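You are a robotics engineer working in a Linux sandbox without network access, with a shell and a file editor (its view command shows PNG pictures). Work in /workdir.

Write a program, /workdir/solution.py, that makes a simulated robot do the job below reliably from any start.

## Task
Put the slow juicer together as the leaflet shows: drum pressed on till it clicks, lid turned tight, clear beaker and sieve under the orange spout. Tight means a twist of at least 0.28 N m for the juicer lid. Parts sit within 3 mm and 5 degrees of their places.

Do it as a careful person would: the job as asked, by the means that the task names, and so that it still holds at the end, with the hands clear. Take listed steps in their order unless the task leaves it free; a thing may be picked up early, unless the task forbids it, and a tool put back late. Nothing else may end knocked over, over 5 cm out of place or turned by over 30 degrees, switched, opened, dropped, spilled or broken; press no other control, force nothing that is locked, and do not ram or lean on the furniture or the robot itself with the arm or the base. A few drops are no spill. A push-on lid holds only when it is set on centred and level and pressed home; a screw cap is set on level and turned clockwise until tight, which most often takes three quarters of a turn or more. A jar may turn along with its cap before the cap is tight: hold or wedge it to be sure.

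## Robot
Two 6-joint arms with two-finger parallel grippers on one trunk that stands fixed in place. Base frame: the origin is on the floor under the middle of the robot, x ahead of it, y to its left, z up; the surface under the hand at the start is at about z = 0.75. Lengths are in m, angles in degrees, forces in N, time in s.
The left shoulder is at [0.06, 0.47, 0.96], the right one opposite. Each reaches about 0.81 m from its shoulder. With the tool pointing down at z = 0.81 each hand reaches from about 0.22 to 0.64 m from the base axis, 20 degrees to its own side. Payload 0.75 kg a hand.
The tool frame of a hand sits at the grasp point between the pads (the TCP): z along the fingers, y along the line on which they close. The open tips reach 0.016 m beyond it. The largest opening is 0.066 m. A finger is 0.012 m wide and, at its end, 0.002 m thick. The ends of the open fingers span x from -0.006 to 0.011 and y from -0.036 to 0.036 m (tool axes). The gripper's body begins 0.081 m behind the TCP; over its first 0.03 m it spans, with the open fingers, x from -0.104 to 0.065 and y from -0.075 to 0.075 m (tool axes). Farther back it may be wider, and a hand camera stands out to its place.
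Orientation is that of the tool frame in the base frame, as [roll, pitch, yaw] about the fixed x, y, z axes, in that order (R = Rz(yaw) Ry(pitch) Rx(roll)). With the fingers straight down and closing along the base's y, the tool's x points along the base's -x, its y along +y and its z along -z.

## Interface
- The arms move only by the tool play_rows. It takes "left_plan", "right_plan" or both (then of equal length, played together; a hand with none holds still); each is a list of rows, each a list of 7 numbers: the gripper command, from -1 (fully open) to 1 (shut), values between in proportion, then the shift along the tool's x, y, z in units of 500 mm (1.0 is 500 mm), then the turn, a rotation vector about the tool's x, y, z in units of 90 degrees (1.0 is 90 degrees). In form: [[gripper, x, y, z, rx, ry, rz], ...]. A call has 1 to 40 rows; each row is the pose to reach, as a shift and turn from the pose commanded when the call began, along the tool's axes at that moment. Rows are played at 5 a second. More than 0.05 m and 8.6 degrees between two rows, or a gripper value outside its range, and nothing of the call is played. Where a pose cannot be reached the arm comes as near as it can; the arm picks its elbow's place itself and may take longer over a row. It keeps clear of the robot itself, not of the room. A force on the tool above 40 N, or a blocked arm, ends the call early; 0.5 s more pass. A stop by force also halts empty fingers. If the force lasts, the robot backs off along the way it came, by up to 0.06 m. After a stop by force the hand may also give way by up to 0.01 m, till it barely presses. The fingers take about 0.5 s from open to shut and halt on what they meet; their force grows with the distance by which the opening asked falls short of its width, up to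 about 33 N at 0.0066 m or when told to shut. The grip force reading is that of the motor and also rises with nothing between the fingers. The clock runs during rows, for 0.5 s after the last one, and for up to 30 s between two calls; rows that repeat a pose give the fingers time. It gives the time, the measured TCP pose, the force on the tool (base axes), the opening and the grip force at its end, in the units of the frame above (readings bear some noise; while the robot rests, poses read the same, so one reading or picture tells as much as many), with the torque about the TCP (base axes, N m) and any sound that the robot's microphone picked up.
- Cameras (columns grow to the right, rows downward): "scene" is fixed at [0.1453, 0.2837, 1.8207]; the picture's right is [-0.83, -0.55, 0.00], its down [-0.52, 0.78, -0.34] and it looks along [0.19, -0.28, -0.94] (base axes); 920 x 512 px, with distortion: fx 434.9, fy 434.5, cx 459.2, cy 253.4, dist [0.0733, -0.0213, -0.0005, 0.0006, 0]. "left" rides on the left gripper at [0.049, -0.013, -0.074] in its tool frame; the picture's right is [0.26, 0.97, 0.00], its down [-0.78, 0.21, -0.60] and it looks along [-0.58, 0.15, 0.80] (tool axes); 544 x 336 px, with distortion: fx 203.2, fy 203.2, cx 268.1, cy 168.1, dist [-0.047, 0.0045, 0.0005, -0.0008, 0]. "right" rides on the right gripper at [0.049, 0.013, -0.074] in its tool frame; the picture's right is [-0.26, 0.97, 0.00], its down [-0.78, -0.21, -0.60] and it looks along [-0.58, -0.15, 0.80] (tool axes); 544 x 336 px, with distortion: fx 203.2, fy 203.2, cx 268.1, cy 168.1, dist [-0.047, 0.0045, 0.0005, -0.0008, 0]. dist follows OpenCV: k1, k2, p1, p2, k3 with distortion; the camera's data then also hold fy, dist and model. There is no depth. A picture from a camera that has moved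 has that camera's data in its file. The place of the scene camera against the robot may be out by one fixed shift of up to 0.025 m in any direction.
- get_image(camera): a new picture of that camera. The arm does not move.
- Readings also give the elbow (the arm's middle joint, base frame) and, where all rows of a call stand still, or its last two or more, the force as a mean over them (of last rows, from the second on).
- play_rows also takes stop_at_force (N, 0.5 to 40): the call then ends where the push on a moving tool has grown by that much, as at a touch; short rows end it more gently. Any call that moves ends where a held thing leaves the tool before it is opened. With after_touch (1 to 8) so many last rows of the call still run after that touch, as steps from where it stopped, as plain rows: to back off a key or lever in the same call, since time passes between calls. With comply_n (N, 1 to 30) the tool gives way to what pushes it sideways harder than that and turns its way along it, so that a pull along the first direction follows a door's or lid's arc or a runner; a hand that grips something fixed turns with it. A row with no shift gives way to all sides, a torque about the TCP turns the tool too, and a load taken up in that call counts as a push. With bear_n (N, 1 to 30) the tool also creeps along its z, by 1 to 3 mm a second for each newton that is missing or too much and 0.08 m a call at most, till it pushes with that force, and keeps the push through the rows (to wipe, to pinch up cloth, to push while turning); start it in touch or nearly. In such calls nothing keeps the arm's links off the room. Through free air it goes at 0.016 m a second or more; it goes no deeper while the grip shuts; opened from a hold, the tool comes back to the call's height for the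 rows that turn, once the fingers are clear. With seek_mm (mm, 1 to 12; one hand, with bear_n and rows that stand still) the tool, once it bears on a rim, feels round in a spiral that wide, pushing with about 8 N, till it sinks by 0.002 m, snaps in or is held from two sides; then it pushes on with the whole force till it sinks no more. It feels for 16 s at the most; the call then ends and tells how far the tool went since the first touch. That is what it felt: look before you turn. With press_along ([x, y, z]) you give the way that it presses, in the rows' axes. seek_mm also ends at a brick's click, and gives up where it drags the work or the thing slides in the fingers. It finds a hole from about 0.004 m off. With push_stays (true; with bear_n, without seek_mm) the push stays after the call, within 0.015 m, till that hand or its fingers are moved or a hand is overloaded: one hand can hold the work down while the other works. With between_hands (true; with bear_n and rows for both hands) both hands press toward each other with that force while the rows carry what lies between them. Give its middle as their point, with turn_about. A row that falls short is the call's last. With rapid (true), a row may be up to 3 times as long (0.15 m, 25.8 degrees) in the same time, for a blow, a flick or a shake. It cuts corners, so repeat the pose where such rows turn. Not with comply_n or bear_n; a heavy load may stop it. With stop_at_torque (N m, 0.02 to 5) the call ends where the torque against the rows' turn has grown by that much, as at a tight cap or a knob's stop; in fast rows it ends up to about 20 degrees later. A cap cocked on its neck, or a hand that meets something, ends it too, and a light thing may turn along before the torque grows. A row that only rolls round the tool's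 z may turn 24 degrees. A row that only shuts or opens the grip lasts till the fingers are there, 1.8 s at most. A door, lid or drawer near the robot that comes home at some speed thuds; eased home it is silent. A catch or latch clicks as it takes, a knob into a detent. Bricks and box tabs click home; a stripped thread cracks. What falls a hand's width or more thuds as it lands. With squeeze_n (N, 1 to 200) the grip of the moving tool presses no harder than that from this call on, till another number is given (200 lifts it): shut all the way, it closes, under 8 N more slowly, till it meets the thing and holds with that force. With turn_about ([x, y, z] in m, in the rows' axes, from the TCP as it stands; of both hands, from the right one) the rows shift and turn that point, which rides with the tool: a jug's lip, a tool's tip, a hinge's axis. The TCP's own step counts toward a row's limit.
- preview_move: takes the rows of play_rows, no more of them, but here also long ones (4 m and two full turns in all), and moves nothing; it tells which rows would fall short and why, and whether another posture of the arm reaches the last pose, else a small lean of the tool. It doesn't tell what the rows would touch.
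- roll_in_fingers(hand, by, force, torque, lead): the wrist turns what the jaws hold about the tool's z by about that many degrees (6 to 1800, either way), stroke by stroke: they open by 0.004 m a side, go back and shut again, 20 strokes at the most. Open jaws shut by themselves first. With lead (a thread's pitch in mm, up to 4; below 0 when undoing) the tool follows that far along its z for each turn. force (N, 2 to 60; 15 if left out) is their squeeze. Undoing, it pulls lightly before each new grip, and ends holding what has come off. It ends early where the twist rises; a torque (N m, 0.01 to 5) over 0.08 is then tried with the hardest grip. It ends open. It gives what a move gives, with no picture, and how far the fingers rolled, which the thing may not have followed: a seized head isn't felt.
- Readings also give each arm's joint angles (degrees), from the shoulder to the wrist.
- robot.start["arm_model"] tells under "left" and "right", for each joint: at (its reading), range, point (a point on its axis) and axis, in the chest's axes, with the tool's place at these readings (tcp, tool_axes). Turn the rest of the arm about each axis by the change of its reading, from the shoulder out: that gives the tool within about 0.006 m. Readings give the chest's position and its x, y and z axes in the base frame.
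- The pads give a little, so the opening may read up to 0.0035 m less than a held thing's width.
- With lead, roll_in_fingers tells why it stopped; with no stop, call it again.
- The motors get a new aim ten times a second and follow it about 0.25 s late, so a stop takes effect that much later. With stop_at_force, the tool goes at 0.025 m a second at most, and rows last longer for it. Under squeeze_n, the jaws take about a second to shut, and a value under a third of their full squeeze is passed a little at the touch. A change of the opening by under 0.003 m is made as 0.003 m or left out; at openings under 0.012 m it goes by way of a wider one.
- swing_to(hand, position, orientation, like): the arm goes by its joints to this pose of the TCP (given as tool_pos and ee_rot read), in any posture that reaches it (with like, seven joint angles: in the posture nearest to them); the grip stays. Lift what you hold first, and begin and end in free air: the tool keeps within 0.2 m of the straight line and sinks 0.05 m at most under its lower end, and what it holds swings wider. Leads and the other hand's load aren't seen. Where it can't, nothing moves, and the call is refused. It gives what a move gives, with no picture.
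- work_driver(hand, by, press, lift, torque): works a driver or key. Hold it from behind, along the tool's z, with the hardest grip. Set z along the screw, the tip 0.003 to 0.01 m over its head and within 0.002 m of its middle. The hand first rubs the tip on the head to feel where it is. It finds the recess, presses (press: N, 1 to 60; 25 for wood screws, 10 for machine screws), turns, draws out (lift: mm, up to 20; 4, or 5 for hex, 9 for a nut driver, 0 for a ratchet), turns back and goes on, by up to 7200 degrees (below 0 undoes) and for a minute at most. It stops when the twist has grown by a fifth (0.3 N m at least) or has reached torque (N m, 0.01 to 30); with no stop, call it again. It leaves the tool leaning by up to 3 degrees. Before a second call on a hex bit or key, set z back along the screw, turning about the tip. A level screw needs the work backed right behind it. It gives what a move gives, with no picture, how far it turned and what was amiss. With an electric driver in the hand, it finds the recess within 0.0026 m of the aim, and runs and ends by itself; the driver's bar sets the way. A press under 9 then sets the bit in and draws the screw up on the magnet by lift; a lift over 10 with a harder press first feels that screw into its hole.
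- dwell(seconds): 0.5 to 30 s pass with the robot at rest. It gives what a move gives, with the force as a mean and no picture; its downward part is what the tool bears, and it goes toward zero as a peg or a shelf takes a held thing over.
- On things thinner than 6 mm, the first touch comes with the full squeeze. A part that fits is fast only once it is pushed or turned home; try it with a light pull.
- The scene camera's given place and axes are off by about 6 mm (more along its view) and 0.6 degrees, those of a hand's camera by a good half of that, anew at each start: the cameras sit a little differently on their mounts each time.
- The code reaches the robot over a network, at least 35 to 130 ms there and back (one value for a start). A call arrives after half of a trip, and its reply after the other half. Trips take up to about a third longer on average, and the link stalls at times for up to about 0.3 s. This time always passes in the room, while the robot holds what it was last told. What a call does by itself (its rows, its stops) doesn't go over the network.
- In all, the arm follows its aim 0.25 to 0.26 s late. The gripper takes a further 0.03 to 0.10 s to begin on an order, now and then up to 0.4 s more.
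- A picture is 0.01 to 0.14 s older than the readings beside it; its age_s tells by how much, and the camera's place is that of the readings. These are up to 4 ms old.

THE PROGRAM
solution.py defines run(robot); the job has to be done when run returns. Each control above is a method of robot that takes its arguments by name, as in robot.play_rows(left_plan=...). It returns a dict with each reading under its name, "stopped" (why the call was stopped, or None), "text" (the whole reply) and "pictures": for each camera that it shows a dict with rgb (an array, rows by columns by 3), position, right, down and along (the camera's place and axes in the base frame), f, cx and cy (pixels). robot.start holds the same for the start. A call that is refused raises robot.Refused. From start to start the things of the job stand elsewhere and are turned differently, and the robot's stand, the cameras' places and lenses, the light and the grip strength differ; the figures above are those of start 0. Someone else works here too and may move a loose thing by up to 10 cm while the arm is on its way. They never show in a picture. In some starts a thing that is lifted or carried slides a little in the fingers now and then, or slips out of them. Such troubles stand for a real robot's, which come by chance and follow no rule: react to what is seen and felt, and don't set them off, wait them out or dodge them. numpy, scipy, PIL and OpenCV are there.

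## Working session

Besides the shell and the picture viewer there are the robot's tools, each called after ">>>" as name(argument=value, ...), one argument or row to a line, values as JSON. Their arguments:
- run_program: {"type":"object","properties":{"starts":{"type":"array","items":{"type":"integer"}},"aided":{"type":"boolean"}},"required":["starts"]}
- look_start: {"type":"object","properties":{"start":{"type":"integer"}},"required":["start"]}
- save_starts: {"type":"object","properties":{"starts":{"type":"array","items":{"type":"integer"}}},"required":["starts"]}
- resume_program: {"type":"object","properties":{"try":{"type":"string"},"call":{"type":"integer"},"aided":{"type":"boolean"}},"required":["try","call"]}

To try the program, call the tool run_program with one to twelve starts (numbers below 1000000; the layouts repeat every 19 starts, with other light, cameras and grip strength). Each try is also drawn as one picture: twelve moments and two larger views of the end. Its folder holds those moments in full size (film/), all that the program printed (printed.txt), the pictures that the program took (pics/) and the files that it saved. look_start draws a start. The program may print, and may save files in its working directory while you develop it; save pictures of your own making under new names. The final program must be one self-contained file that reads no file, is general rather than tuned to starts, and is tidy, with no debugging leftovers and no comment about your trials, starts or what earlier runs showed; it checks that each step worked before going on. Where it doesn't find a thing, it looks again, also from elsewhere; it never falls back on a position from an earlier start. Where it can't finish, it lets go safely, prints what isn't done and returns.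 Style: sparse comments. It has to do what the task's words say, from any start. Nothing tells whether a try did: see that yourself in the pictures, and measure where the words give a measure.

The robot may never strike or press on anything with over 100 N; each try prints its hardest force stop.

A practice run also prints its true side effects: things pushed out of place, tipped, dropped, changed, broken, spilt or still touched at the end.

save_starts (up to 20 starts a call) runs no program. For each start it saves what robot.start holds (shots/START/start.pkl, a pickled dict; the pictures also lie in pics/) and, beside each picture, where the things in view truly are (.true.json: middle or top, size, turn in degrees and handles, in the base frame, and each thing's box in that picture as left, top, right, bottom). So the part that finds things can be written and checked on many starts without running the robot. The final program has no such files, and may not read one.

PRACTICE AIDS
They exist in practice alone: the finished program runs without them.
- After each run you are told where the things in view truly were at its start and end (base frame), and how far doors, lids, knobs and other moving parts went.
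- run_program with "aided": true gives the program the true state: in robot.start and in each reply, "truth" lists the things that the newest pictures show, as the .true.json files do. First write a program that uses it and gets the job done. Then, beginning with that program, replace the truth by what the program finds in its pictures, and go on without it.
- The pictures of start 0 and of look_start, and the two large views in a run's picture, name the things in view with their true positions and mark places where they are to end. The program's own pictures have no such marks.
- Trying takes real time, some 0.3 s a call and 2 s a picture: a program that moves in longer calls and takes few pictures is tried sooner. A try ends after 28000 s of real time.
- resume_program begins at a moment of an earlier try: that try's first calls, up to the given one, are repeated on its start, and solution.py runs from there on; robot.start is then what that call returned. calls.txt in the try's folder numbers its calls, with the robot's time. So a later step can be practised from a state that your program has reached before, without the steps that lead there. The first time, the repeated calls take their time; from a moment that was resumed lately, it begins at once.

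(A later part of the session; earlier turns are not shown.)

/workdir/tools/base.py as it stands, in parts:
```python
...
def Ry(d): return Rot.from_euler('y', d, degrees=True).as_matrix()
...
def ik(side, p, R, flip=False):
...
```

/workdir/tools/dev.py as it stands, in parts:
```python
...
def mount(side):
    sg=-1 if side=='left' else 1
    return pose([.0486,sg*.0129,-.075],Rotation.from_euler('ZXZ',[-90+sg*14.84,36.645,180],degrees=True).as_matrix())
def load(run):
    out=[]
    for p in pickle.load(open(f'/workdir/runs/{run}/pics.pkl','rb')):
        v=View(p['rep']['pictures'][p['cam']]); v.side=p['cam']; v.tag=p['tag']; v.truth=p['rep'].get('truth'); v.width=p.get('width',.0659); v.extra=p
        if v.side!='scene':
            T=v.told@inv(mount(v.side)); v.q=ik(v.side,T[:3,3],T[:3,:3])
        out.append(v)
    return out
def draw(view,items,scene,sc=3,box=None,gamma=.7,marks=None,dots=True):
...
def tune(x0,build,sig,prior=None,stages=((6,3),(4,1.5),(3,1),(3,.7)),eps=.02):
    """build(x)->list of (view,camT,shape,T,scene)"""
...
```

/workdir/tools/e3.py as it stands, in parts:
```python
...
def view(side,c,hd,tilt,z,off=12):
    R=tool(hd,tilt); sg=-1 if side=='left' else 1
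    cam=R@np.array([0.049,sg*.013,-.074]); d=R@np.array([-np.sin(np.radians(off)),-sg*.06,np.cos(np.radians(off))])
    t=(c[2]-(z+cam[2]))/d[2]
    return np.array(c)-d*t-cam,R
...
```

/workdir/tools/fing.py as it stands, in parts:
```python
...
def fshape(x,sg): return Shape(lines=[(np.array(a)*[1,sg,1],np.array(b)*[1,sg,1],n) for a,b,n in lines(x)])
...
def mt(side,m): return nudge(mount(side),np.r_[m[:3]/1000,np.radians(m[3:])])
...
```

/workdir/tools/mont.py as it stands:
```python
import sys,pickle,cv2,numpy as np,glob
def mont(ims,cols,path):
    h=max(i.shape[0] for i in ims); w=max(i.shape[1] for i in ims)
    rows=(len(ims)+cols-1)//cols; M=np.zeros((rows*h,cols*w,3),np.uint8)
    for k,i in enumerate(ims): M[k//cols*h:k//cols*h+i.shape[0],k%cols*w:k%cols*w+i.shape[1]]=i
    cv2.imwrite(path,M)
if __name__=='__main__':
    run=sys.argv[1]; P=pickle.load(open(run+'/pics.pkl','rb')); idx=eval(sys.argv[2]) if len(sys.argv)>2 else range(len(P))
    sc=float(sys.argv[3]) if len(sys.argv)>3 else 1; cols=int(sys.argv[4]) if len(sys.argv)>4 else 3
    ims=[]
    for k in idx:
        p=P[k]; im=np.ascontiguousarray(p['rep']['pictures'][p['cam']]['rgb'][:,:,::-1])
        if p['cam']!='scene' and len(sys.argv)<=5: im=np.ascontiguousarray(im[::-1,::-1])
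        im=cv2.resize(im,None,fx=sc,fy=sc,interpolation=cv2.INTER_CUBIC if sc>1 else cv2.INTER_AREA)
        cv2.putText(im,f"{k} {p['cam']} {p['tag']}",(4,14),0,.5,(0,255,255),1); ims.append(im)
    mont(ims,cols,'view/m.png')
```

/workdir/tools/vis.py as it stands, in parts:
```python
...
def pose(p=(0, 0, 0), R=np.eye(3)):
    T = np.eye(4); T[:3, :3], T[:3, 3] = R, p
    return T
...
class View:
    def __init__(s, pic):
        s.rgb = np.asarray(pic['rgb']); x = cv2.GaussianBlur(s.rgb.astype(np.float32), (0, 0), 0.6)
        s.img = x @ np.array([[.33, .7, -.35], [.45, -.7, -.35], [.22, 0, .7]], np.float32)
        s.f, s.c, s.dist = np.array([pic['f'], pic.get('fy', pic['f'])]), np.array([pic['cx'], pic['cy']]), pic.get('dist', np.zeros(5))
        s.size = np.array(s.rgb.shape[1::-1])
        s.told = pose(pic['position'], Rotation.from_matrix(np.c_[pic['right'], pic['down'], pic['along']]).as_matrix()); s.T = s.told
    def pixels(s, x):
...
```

```bash
cd /workdir/tools && cat > fing3.py <<'EOF'
from fing import *
x=np.load('fing.npy')[:27]; M=np.load('mounts.npy')[:,:6]
V=[]
for s in range(19):
    c=pickle.load(open(f'/workdir/shots/{s}/start.pkl','rb'))
    for side in ('left','right'):
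        v=View(c['pictures'][side]); v.side=side; v.width=c[side+'_width']; V.append(v)
V6=load('006_start8')[12:22]
for v in V6: v.width=float(v.tag.split('w')[1])
V6=[v for v in V6 if .01<v.width<.06]
M[1]=[-1.3,1.7,4.8,0,-.4,0]
for it in range(3):
    m=M.mean(0)*[1,0,1,0,1,0]; c=np.array([48.6,0,-75])
    x=((x.reshape(-1,3)-c-m[:3])@Ry(m[4])+c).ravel(); M=M-m
    def build(x):
        F={sg:fshape(x,sg) for sg in (1,-1)}
        return [(v,mt(v.side,mm),F[sg],pose([0,sg*v.width/2,0]),[]) for v,mm in list(zip(V,M))+[(v,M[16+(v.side=='right')]) for v in V6]*4 for sg in (1,-1) if not (v.width<.04 and sg*(1 if v.side=='right' else -1)>0)]
    x,sc,sd=tune(x,build,np.ones(27)*.5,stages=((4,1.5),(3,.8)))
    F={sg:fshape(x,sg) for sg in (1,-1)}
    for k,v in enumerate(V):
        M[k]=tune(M[k],lambda m:[(v,mt(v.side,m),F[sg],pose([0,sg*v.width/2,0]),[]) for sg in (1,-1)],np.array([2.5,2.5,3.5,.2,.2,.2]),prior=np.zeros(6),stages=((6,3),(4,1.5),(3,.8)))[0]
    print(sc,M.mean(0),M.std(0))
print(x.reshape(-1,3).round(2)); np.save('fing2.npy',x); np.save('mounts2.npy',M); print(M[16:18],M[1])
R=mount('left')[:3,:3]; print('cam axes std',np.std([mount(v.side)[:3,:3].T@m[:3] for v,m in zip(V,M)],0))
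ims=[]
for k in (5,12,16,23):
    v=V[k]; v.T=mt(v.side,M[k]); ims.append(draw(v,[(F[sg],pose([0,sg*v.width/2,0])) for sg in (1,-1)],[],sc=1.55,box=(0,70,544,336),gamma=.5))
for v in (V6[1],V6[2]):
    v.T=mt(v.side,M[16]); ims.append(draw(v,[(F[sg],pose([0,sg*v.width/2,0])) for sg in (1,-1)],[],sc=1.55,box=(0,70,544,336),gamma=.5))
mont(ims,2,'/workdir/view/a.png')
EOF
time python3 fing3.py
```

```text
0.8321273219768618 [ 0.006   0.2544 -0.0704 -0.0619 -0.0221 -0.0313] [2.3972 1.8946 3.4027 0.128  0.1496 0.1484]
0.8403441029306299 [ 0.0382  0.2269 -0.0199 -0.0623 -0.0256 -0.052 ] [2.384  1.8484 3.4435 0.1276 0.1482 0.2247]
0.8404364291728872 [ 0.024   0.2259 -0.0389 -0.0627 -0.0262 -0.0525] [2.3848 1.8512 3.4487 0.1288 0.1482 0.2276]
[[  8.72   0.13  16.  ]
 [ -1.12   0.01  15.83]
 [ 18.83   6.19 -38.03]
 [-23.09   6.02 -46.24]
 [  8.42   1.33  17.04]
 [ 16.72  18.76 -23.6 ]
 [  2.44   1.89  -1.86]
 [-16.58   7.1  -54.81]
 [ 10.42   6.19 -43.05]]
[[-0.3903 -2.1846  2.0165  0.0276  0.2302  0.0414]
 [ 1.2504  2.741   0.7919 -0.127   0.2422 -0.0472]] [-1.9184  2.2309  7.2613  0.0092  0.0483 -1.0955]
cam axes std [1.6295 1.8781 3.854 ]
real	0m6.646s
user	0m7.175s
sys	0m0.279s
```

View /workdir/view/a.png

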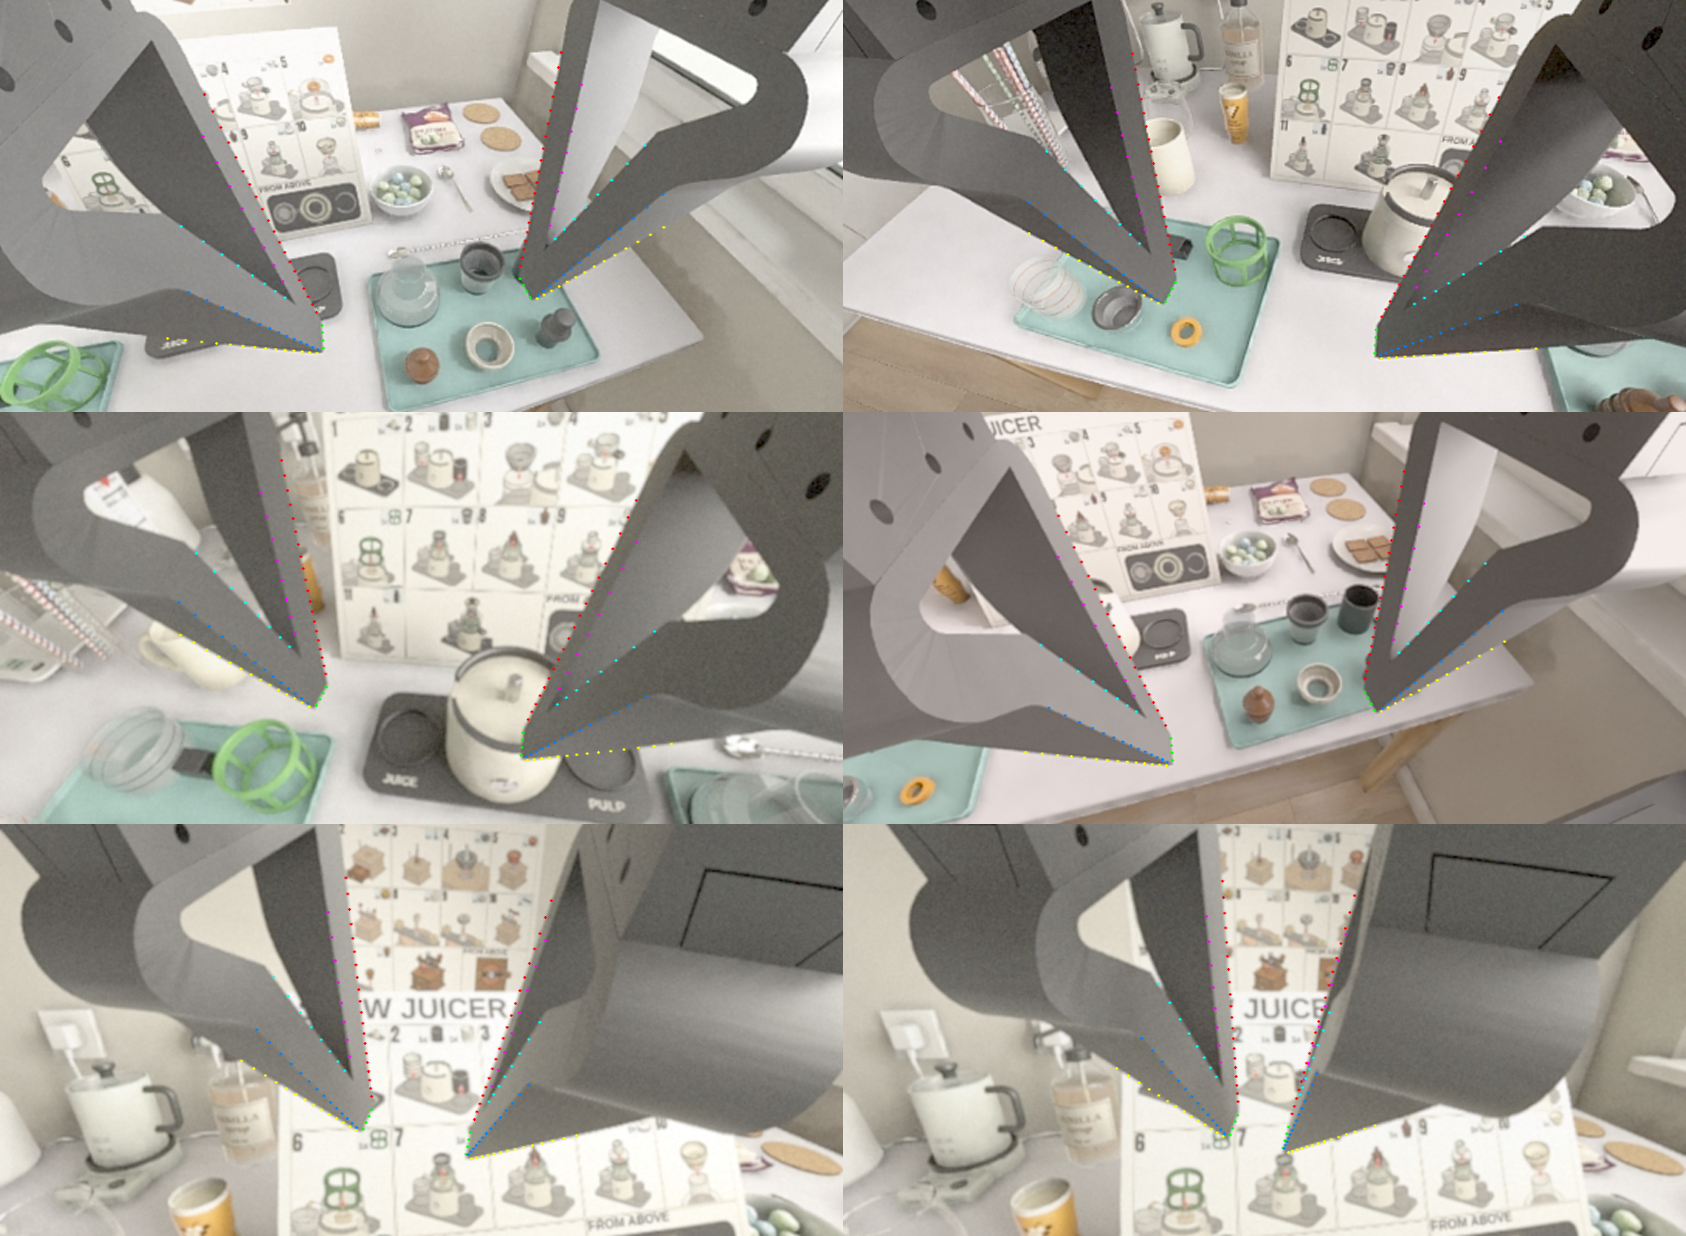

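```bash
mkdir -p /workdir/src && cd /workdir/src && cat > 10_geometry.py <<'EOF'
"""Puts the slow juicer together with two soft arms, guided by edge models of its parts."""
import cv2
import numpy as np
from scipy.spatial import ConvexHull
from scipy.spatial.transform import Rotation

MM, DEG = 0.001, np.pi / 180
TABLE = 0.75
UP = np.array([0.0, 0.0, 1.0])
norm = np.linalg.norm


# ---------------------------------------------------------------- poses

def pose(p=(0, 0, 0), R=np.eye(3)):
    T = np.eye(4)
    T[:3, :3], T[:3, 3] = R, p
    return T


def turn(axis, degrees):
    c, s, R = np.cos(degrees * DEG), np.sin(degrees * DEG), np.eye(3)
    i, j = {'x': (1, 2), 'y': (2, 0), 'z': (0, 1)}[axis]
    R[i, i], R[i, j], R[j, i], R[j, j] = c, -s, s, c
    return R


def apply(T, X):
    return np.asarray(X) @ T[:3, :3].T + T[:3, 3]


def inv(T):
    return pose(-T[:3, :3].T @ T[:3, 3], T[:3, :3].T)


def step(d):
    """The pose of a shift and a rotation vector."""
    return pose(d[:3], Rotation.from_rotvec(d[3:]).as_matrix())


def gap(A, B):
    """The shift and rotation vector that lead from A to B, in A's axes."""
    D = inv(A) @ B
    return np.r_[D[:3, 3], Rotation.from_matrix(D[:3, :3]).as_rotvec()]


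def adjoint(T):
    A = np.zeros((6, 6))
    A[:3, :3] = A[3:, 3:] = T[:3, :3]
    A[:3, 3:] = np.cross(T[:3, 3], T[:3, :3].T).T
    return A


def shifted(T, d):
    return pose(T[:3, 3] + d, T[:3, :3])


def spread(side, along, tilt, spin):
    """Standard deviations of a pose, given in mm and degrees."""
    return np.r_[np.array([side, side, along]) * MM, np.array([tilt, tilt, spin]) * DEG]


def lean(T):
    return np.arccos(np.clip(T[2, 2], -1, 1)) / DEG


def bearing(v):
    return np.arctan2(v[1], v[0]) / DEG
EOF
cat > 20_shape.py <<'EOF'


# ---------------------------------------------------------------- shapes (mm, from the middle of the foot)

STEP, DARK, ORANGE, TEAL = range(4)


def ring(r, z, kind=STEP, at=(0, 0), span=(0, 360), face=0):
    """A circular edge; with face 1 (-1) only where its wall turns to (from) the eye."""
    count = int(np.clip(r * (span[1] - span[0]) * DEG / 2, 8, 80))
    a = (span[0] + (span[1] - span[0]) * (np.arange(count) + .5) / count) * DEG
    out = np.c_[np.cos(a), np.sin(a), 0 * a]
    return r * out + [*at, z], np.cross(UP, out), face * out, kind


def line(a, b, kind=STEP, face=(0, 0, 0)):
    a, b = np.array(a, float), np.array(b, float)
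    count = int(np.clip(norm(b - a) / 2, 3, 40))
    share = (np.arange(count)[:, None] + .5) / count
    return a + (b - a) * share, np.tile((b - a) / norm(b - a), (count, 1)), np.tile(face, (count, 1)), kind


def outline(x, y, r, z, kind=STEP, face=0):
    """The edges of a rectangle with rounded corners."""
    edges = []
    for quarter in range(4):
        R, (a, b) = turn('z', 90 * quarter), (y, x) if quarter % 2 else (x, y)
        edges.append(line(R @ [a, r - b, z], R @ [a, b - r, z], kind, face * R[:, 0]))
        edges.append(ring(r, z, kind, (R @ [a - r, b - r, 0])[:2], (90 * quarter, 90 * quarter + 90), face))
    return edges


def box(xs, ys, zs):
    return np.array([(x, y, z) for x in xs for y in ys for z in zs], float)


class Shape:
    """Edges, round walls whose outline shows, and the round and flat bodies that hide what lies behind."""

    def __init__(self, edges, walls=(), solids=(), blocks=()):
        self.points = np.vstack([e[0] for e in edges]) * MM
        self.tangents = np.vstack([e[1] for e in edges])
        self.faces = np.vstack([e[2] for e in edges])
        self.kinds = np.concatenate([np.full(len(e[0]), e[3]) for e in edges])
        self.groups = np.concatenate([np.full(len(e[0]), g) for g, e in enumerate(edges)])
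        rows = []
        for g, (r0, z0, r1, z1) in enumerate(walls):
            points, tangents, _, _ = line((r0, 0, z0), (r1, 0, z1))
            rows += [(p[0] * MM, p[2] * MM, t[0], t[2], len(edges) + g) for p, t in zip(points, tangents)]
        self.walls = np.array(rows).reshape(-1, 5)
        self.cones = np.array([(*a, *b) for s in solids for a, b in zip(s, s[1:])], float).reshape(-1, 4) * MM
        self.cones[:, 3] += 1e-6 * (self.cones[:, 3] == self.cones[:, 1])
        self.blocks = [ConvexHull(np.array(b) * MM).equations for b in blocks]
        extent = np.vstack([self.points] + [np.array(b) * MM for b in blocks])
        self.middle = (extent.min(0) + extent.max(0)) / 2
        self.radius = norm(extent - self.middle, axis=1).max() + 5 * MM

    def edges(self, eye):
        """Points, tangents, kinds (below 0: not to be seen) and groups of the edges, as seen from eye."""
        turned = ((eye - self.points) * self.faces).sum(1) < 0
        parts = [(self.points, self.tangents, np.where(turned, -1, self.kinds), self.groups)]
        r, z, dr, dz, group = self.walls.T
        cos = (dz * r - dr * (z - eye[2])) / (dz * np.hypot(*eye[:2]) + 1e-12)
        for side in (1, -1):
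            a = np.arctan2(eye[1], eye[0]) + side * np.arccos(np.clip(cos, -1, 1))
            parts.append((np.c_[r * np.cos(a), r * np.sin(a), z], np.c_[dr * np.cos(a), dr * np.sin(a), dz] * side,
                          np.where(abs(cos) < .9, STEP, -1), group.astype(int)))
        return [np.concatenate(column) for column in zip(*parts)]

    def hides(self, eye, X):
        """Which of the points X this body hides from eye."""
        hidden = np.zeros(len(X), bool)
        length = norm(X - eye, axis=1)
        near = norm(np.cross(X - eye, self.middle - eye), axis=1) < self.radius * length
        if not near.any():
            return hidden
        ray, end, hit = X[near] - eye, 1 - 1.5 * MM / length[near], False
        r0, z0, r1, z1 = self.cones.T[:, :, None]
        slope = (r1 - r0) / (z1 - z0)
        start, grow = r0 - .3 * MM + slope * (eye[2] - z0), slope * ray[:, 2]
        a, b = (ray[:, :2] ** 2).sum(1) - grow ** 2, ray[:, :2] @ eye[:2] - start * grow
        square = b * b - a * (eye[:2] @ eye[:2] - start ** 2)
        for side in (1, -1):
            t = (side * np.sqrt(np.maximum(square, 0)) - b) / a
            z = eye[2] + t * ray[:, 2]
            hit = hit | ((square > 0) & (t > 0) & (t < end) & ((z - z0) * (z - z1) < 0)).any(0)
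        for planes in self.blocks:
            rate = ray @ planes[:, :3].T + 1e-12
            t = -(planes[:, :3] @ eye + planes[:, 3] + .2 * MM) / rate
            hit = hit | (np.where(rate < 0, t, 0).max(1) < np.minimum(np.where(rate > 0, t, 1).min(1), end))
        hidden[near] = hit
        return hidden
EOF
cat > 25_parts.py <<'EOF'


def finger(side):
    flip = np.array([1, side, 1])
    edges = [((8.7, .1, 16), (-1.1, 0, 15.8)), ((9.2, .4, 13.3), (18.8, 6.2, -38)), ((-2, .25, 13.3), (-23.1, 6, -46.2)),
             ((8.4, 1.3, 17), (12.6, 10, -3.3)), ((.5, 2.4, -7.2), (-12.8, 6.1, -44.2)), ((3.2, 2.3, -6), (10.4, 6.2, -43))]
    blade = [(8.7, .1, 16), (-1.1, 0, 15.8), (8.7, 2, 16), (-1.1, 2, 15.8), (18.8, 6.2, -38), (17.5, 19, -23.6),
             (-32.5, 8.6, -73), (-32.5, 22, -73), (15, 8.6, -62), (18, 30, -42)]
    root = [(16 + 12.5 * np.cos(a), y, -49 + 12.5 * np.sin(a)) for a in np.arange(12) * 30 * DEG for y in (7.5, 33)]
    return Shape([line(a * flip, b * flip) for a, b in edges],
                 blocks=[blade * flip, root * flip, box((-30, 20), (8.6, 33), (-58, -85)) * flip])


FINGERS = {side: finger(side) for side in (1, -1)}
TRAY = Shape(outline(105, 150, 15, 11.5, TEAL, -1) + outline(105, 150, 15, 1, TEAL, 1))
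BASE = Shape(outline(60, 135, 20, 11, face=-1) + outline(60, 135, 20, 1, face=1)
             + [ring(52, 11, face=1)] + [ring(r, z, span=s) for r, z in ((48, 112), (44, 112), (48, 100)) for s in ((-65, 65), (115, 245))]
             + [ring(r, 15, at=(0, y)) for r in (30.5, 34) for y in (87, -87)],
             [(52, 14, 48.5, 97), (6.5, 104, 6.5, 124)], [[(52, 11), (48, 100), (0, 100)]])
CLEAR = Shape([ring(29.5, 64), ring(27, 64), ring(29.5, 0, face=1)] + [ring(29.5, z, ORANGE) for z in (54, 39, 24)], [(29.5, 3, 29.5, 61)])
BLACK = Shape([ring(29.5, 64), ring(27, 64), ring(29.5, 0)], [(29.5, 3, 29.5, 61)], [[(0, 3), (27, 3), (27, 64), (29.5, 64), (29.5, 0)]])
SIEVE = Shape([ring(29.5, 30.5), ring(24.5, 31)], [], [[(0, 2), (17, 2), (24.5, 31), (29.5, 31), (18, 0)]])
SEAL = Shape([ring(17, 10), ring(10, 10), ring(17, 0), ring(10, 0)], [(17, 1, 17, 9)], [[(10, 0), (10, 10), (17, 10), (17, 0)]])
DRUM = Shape([ring(43, 50), ring(43, 38, DARK), ring(43, 26, DARK)], [(43, 3, 43, 47)])
CAGE = Shape([ring(37.5, 55), ring(34, 55)], [], [[(34, 47), (34, 55), (37.5, 55), (37.5, 47)]])
STRAINER = Shape([ring(33, 65), ring(28.5, 65)], [], [[(20, 0), (28.5, 55), (28.5, 65), (33, 65), (33, 55), (30, 55), (22, 0)]])
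AUGER = Shape([ring(6.5, 69)], [(6.5, 58, 6.5, 67)], [[(0, 69), (6.5, 69), (6.5, 56), (20, 45), (14, 0)]])
LID = Shape([ring(21, 84), ring(46, 0)], [(21, 50, 21, 80)])
CONE = Shape([ring(31, 34), ring(28.5, 34)], [], [[(15, 0), (15, 12), (28.5, 26), (28.5, 34), (31, 34), (31, 26), (17, 12), (17, 0)]])
PUSHER = Shape([ring(13.5, 71)], [(13.5, 52, 13.5, 68)], [[(0, 72), (13.5, 72), (13.5, 50), (20, 44), (15, 42), (15, 0)]])
EOF
cat > 30_view.py <<'EOF'


# ---------------------------------------------------------------- pictures

class View:
    """A picture, with its lens and the camera's pose T."""
    CHANNELS = np.array([[.33, .7, -.35], [.45, -.7, -.35], [.22, 0, .7]], np.float32)

    def __init__(self, picture):
        self.rgb = np.asarray(picture['rgb'])
        self.image = cv2.GaussianBlur(self.rgb.astype(np.float32), (0, 0), .6) @ self.CHANNELS
        self.focus = np.array([picture['f'], picture.get('fy', picture['f'])])
        self.centre = np.array([picture['cx'], picture['cy']])
        self.distortion = picture.get('dist', np.zeros(5))
        self.size = np.array(self.rgb.shape[1::-1])
        axes = np.c_[picture['right'], picture['down'], picture['along']]
        self.T = self.told = pose(picture['position'], Rotation.from_matrix(axes).as_matrix())

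    def project(self, X):
        x = apply(inv(self.T), X)
        flat = x[..., :2] / np.maximum(x[..., 2:], MM)
        r = np.minimum((flat ** 2).sum(-1, keepdims=True), 4)
        k1, k2, p1, p2 = self.distortion[:4]
        return self.centre + self.focus * (flat * (1 + k1 * r + k2 * r * r + 2 * flat @ [[p2], [p1]]) + r * [p2, p1])

    def inside(self, uv, margin=3):
        return ((uv > margin) & (uv < self.size - 1 - margin)).all(-1)

    def trace(self, shape, T, bodies, spacing=3):
        """The edge points of a shape that no body hides: index, place, pixel, normal, kind and group."""
        eye = self.T[:3, 3]
        points, tangents, kinds, groups = shape.edges(apply(inv(T), eye))
        X = apply(T, points)
        uv = self.project(X)
        i = np.flatnonzero((kinds >= 0) & self.inside(uv) & ((X - eye) @ self.T[:3, 2] > .02))
        i = i[np.unique(np.c_[groups[i], uv[i] // spacing], axis=0, return_index=True)[1]]
        for body, place in bodies:
            back = inv(place)
            i = i[~body.hides(apply(back, eye), apply(back, X[i]))]
        normals = (self.project(X[i] + .1 * MM * tangents[i] @ T[:3, :3].T) - uv[i])[:, ::-1] * [1, -1]
        return i, X[i], uv[i], normals / norm(normals, axis=1, keepdims=True), kinds[i], groups[i]

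    def lever(self, X, normals):
        """Pixels along the normals for each unit of a twist about the origin."""
        uv = self.project(X)
        rate = np.stack([((self.project(X + 1e-5 * e) - uv) * normals).sum(1) for e in np.eye(3)], 1) / 1e-5
        return np.c_[rate, np.cross(X, rate)]

    def marks(self, uv, normals, kinds, reach):
        """Offsets and strengths of the likeliest edges along each normal."""
        offsets = np.arange(-reach - 2, reach + 2.1, .5)
        spots = uv[:, None] + offsets[:, None] * normals[:, None]
        aside = normals[:, None, ::-1] * [1.2, -1.2]
        strip = sum(cv2.remap(self.image, (spots + k * aside).astype(np.float32), None, cv2.INTER_LINEAR,
                              borderMode=cv2.BORDER_REPLICATE) for k in (-1, 0, 1)) / 3
        flanks = (strip[:, :-6] + strip[:, 6:]) / 2
        rise, dip = strip[:, 4:-2] - strip[:, 2:-4], flanks - strip[:, 3:-3]
        tint = strip[..., 1] / (strip[..., 0] + 20)
        teal = abs(tint[:, 4:-2] - tint[:, 2:-4]) * (flanks[..., 0] + 20)
        signal = np.choose(kinds[:, None], [norm(rise, axis=2), dip[..., 0], dip @ [.15, -1, .6], teal])
        a, b, c = signal[:, :-2], signal[:, 1:-1], signal[:, 2:]
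        places = offsets[4:-4] + np.clip(.25 * (a - c) / np.minimum(a - 2 * b + c, -1e-6), -.5, .5)
        power = (b / (25 + flanks[:, 1:-1, 0]) ** .7) ** 2
        strengths = np.where((b > a) & (b >= c) & (b > 0), power / (power + .13 ** 2), 0)
        best = np.argsort(-strengths, axis=1)[:, :int(np.clip(reach * .8, 3, 10))]
        return np.take_along_axis(places, best, 1), np.take_along_axis(strengths, best, 1)
EOF
cd /workdir/tools && cat > core.py <<'EOF'
"""dev helpers on top of src/*.py"""
import glob, pickle, sys, json
sys.path.insert(0,'/workdir/tools')
for _f in sorted(glob.glob('/workdir/src/*.py')): exec(compile(open(_f).read(),_f,'exec'))
import base as B0
from mont import mont
from scipy.optimize import least_squares
np.set_printoptions(precision=3, suppress=True, linewidth=200)
SHAPES={'slow juicer base':BASE,'green wiper cage':CAGE,'clear juice beaker':CLEAR,'froth sieve':SIEVE,'orange seal':SEAL,'cone strainer':STRAINER,'black pulp beaker':BLACK,'brown auger':AUGER,'cream feed cone':CONE,'black pusher':PUSHER,'juicing drum':DRUM,'juicer lid':LID,'left juicer tray':TRAY,'right juicer tray':TRAY}
SHORT=dict(zip(SHAPES,'base cage clear sieve seal strainer black auger cone pusher drum lid ltray rtray'.split()))
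SH={SHORT[k]:v for k,v in SHAPES.items()}
def nmount(side):
    sg=-1 if side=='left' else 1
    return pose([.0486,sg*.0129,-.075],Rotation.from_euler('ZXZ',[-90+sg*14.84,36.645,180],degrees=True).as_matrix())
def true_pose(t):
    R=turn('z',t['yaw']+90); p=np.array([*t['centre'][:2],t['foot_top_z'][0]])
    if t['name']=='juicing drum': p=p-R@[0,0,0]
    return pose(p,R)
def true_poses(things): return {SHORT[t['name']]:true_pose(t) for t in things if t['name'] in SHORT}
def load(run):
    out=[]
    for p in pickle.load(open(f'/workdir/runs/{run}/pics.pkl','rb')):
        v=View(p['rep']['pictures'][p['cam']]); v.side=p['cam']; v.tag=p['tag']; v.truth=p['rep'].get('truth'); v.width=p.get('width',.0659)
        if v.side!='scene':
            T=v.told@inv(nmount(v.side)); v.q=B0.ik(v.side,T[:3,3],T[:3,:3])
        out.append(v)
    return out
def fingers(hand,w): return [(FINGERS[s],hand@pose([0,s*w/2,0])) for s in (1,-1)]
COLS=[(0,0,255),(0,255,255),(255,0,255),(255,255,0),(0,255,0),(255,128,0)]
def draw(view,items,scene,sc=3,box=None,gamma=.7,size=None,dots=True,mask=None,r=6):
    im=(255*(view.rgb[:,:,::-1]/255.)**gamma).astype(np.uint8); H,W=im.shape[:2]
    if mask is not None: im[mask]=im[mask]*.6+np.array([0,0,100])
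    pts=[view.trace(sh,T,scene,2) for sh,T in items]
    if box is None: box=(0,0,W,H)
    elif isinstance(box,str):
        uv=pts[0][2]; c=(uv.min(0)+uv.max(0))/2 if len(uv) else np.array([W/2,H/2]); b=int(min(H,np.ptp(uv,axis=0).max()+30)) if len(uv) else H
        x0=int(np.clip(c[0]-b/2,0,W-b)); y0=int(np.clip(c[1]-b/2,0,H-b)); box=(x0,y0,x0+b,y0+b); sc=size/b
    im=cv2.resize(im[box[1]:box[3],box[0]:box[2]],None,fx=sc,fy=sc,interpolation=cv2.INTER_CUBIC)
    if dots:
      for i,X,uv,n,K,G in pts:
        for p,g in zip(uv,G):
            cv2.circle(im,tuple(np.round(((p-box[:2]+.5)*sc-.5)*8).astype(int)),r,COLS[g%6],-1,cv2.LINE_AA,3)
    return im if getattr(view,'side','')=='scene' else np.ascontiguousarray(im[::-1,::-1])
def pick(at,w,pred,sig):
    s=w*np.exp(-.5*((at-pred[:,None])/sig)**2); k=s.argmax(1); j=np.arange(len(k)); return at[j,k],s[j,k]
def rays(view,stepx=1):
    H,W=view.rgb.shape[:2]; g=np.stack(np.meshgrid(np.arange(0,W,stepx),np.arange(0,H,stepx)),-1).reshape(-1,1,2).astype(np.float32)
    K=np.array([[view.focus[0],0,view.centre[0]],[0,view.focus[1],view.centre[1]],[0,0,1]])
    u=cv2.undistortPoints(g,K,np.array(view.distortion,float))[:,0]; return np.c_[u,np.ones(len(u))]
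EOF
cat > t1.py <<'EOF'
from core import *
M=np.load('mounts2.npy'); V=load('006_start8'); ims=[]
for k in (12,14,16,17,19,21):
    v=V[k]; w=float(v.tag.split('w')[1]); m=M[16+(v.side=='right')]
    v.T=nmount(v.side); v.T=pose(v.T[:3,3]+m[:3]/1000,Rotation.from_rotvec(np.radians(m[3:])).as_matrix()@v.T[:3,:3])
    F=fingers(np.eye(4),w); X=apply(v.T,rays(v)*.3); mask=np.zeros(len(X),bool)
    for sh,T in F: mask|=sh.hides(apply(inv(T),v.T[:3,3]),apply(inv(T),X))
    ims.append(draw(v,F,F,1,gamma=.5,mask=mask.reshape(336,544)))
mont(ims,3,'/workdir/view/a.png')
EOF
python3 t1.py
```

```text
(no output)
```

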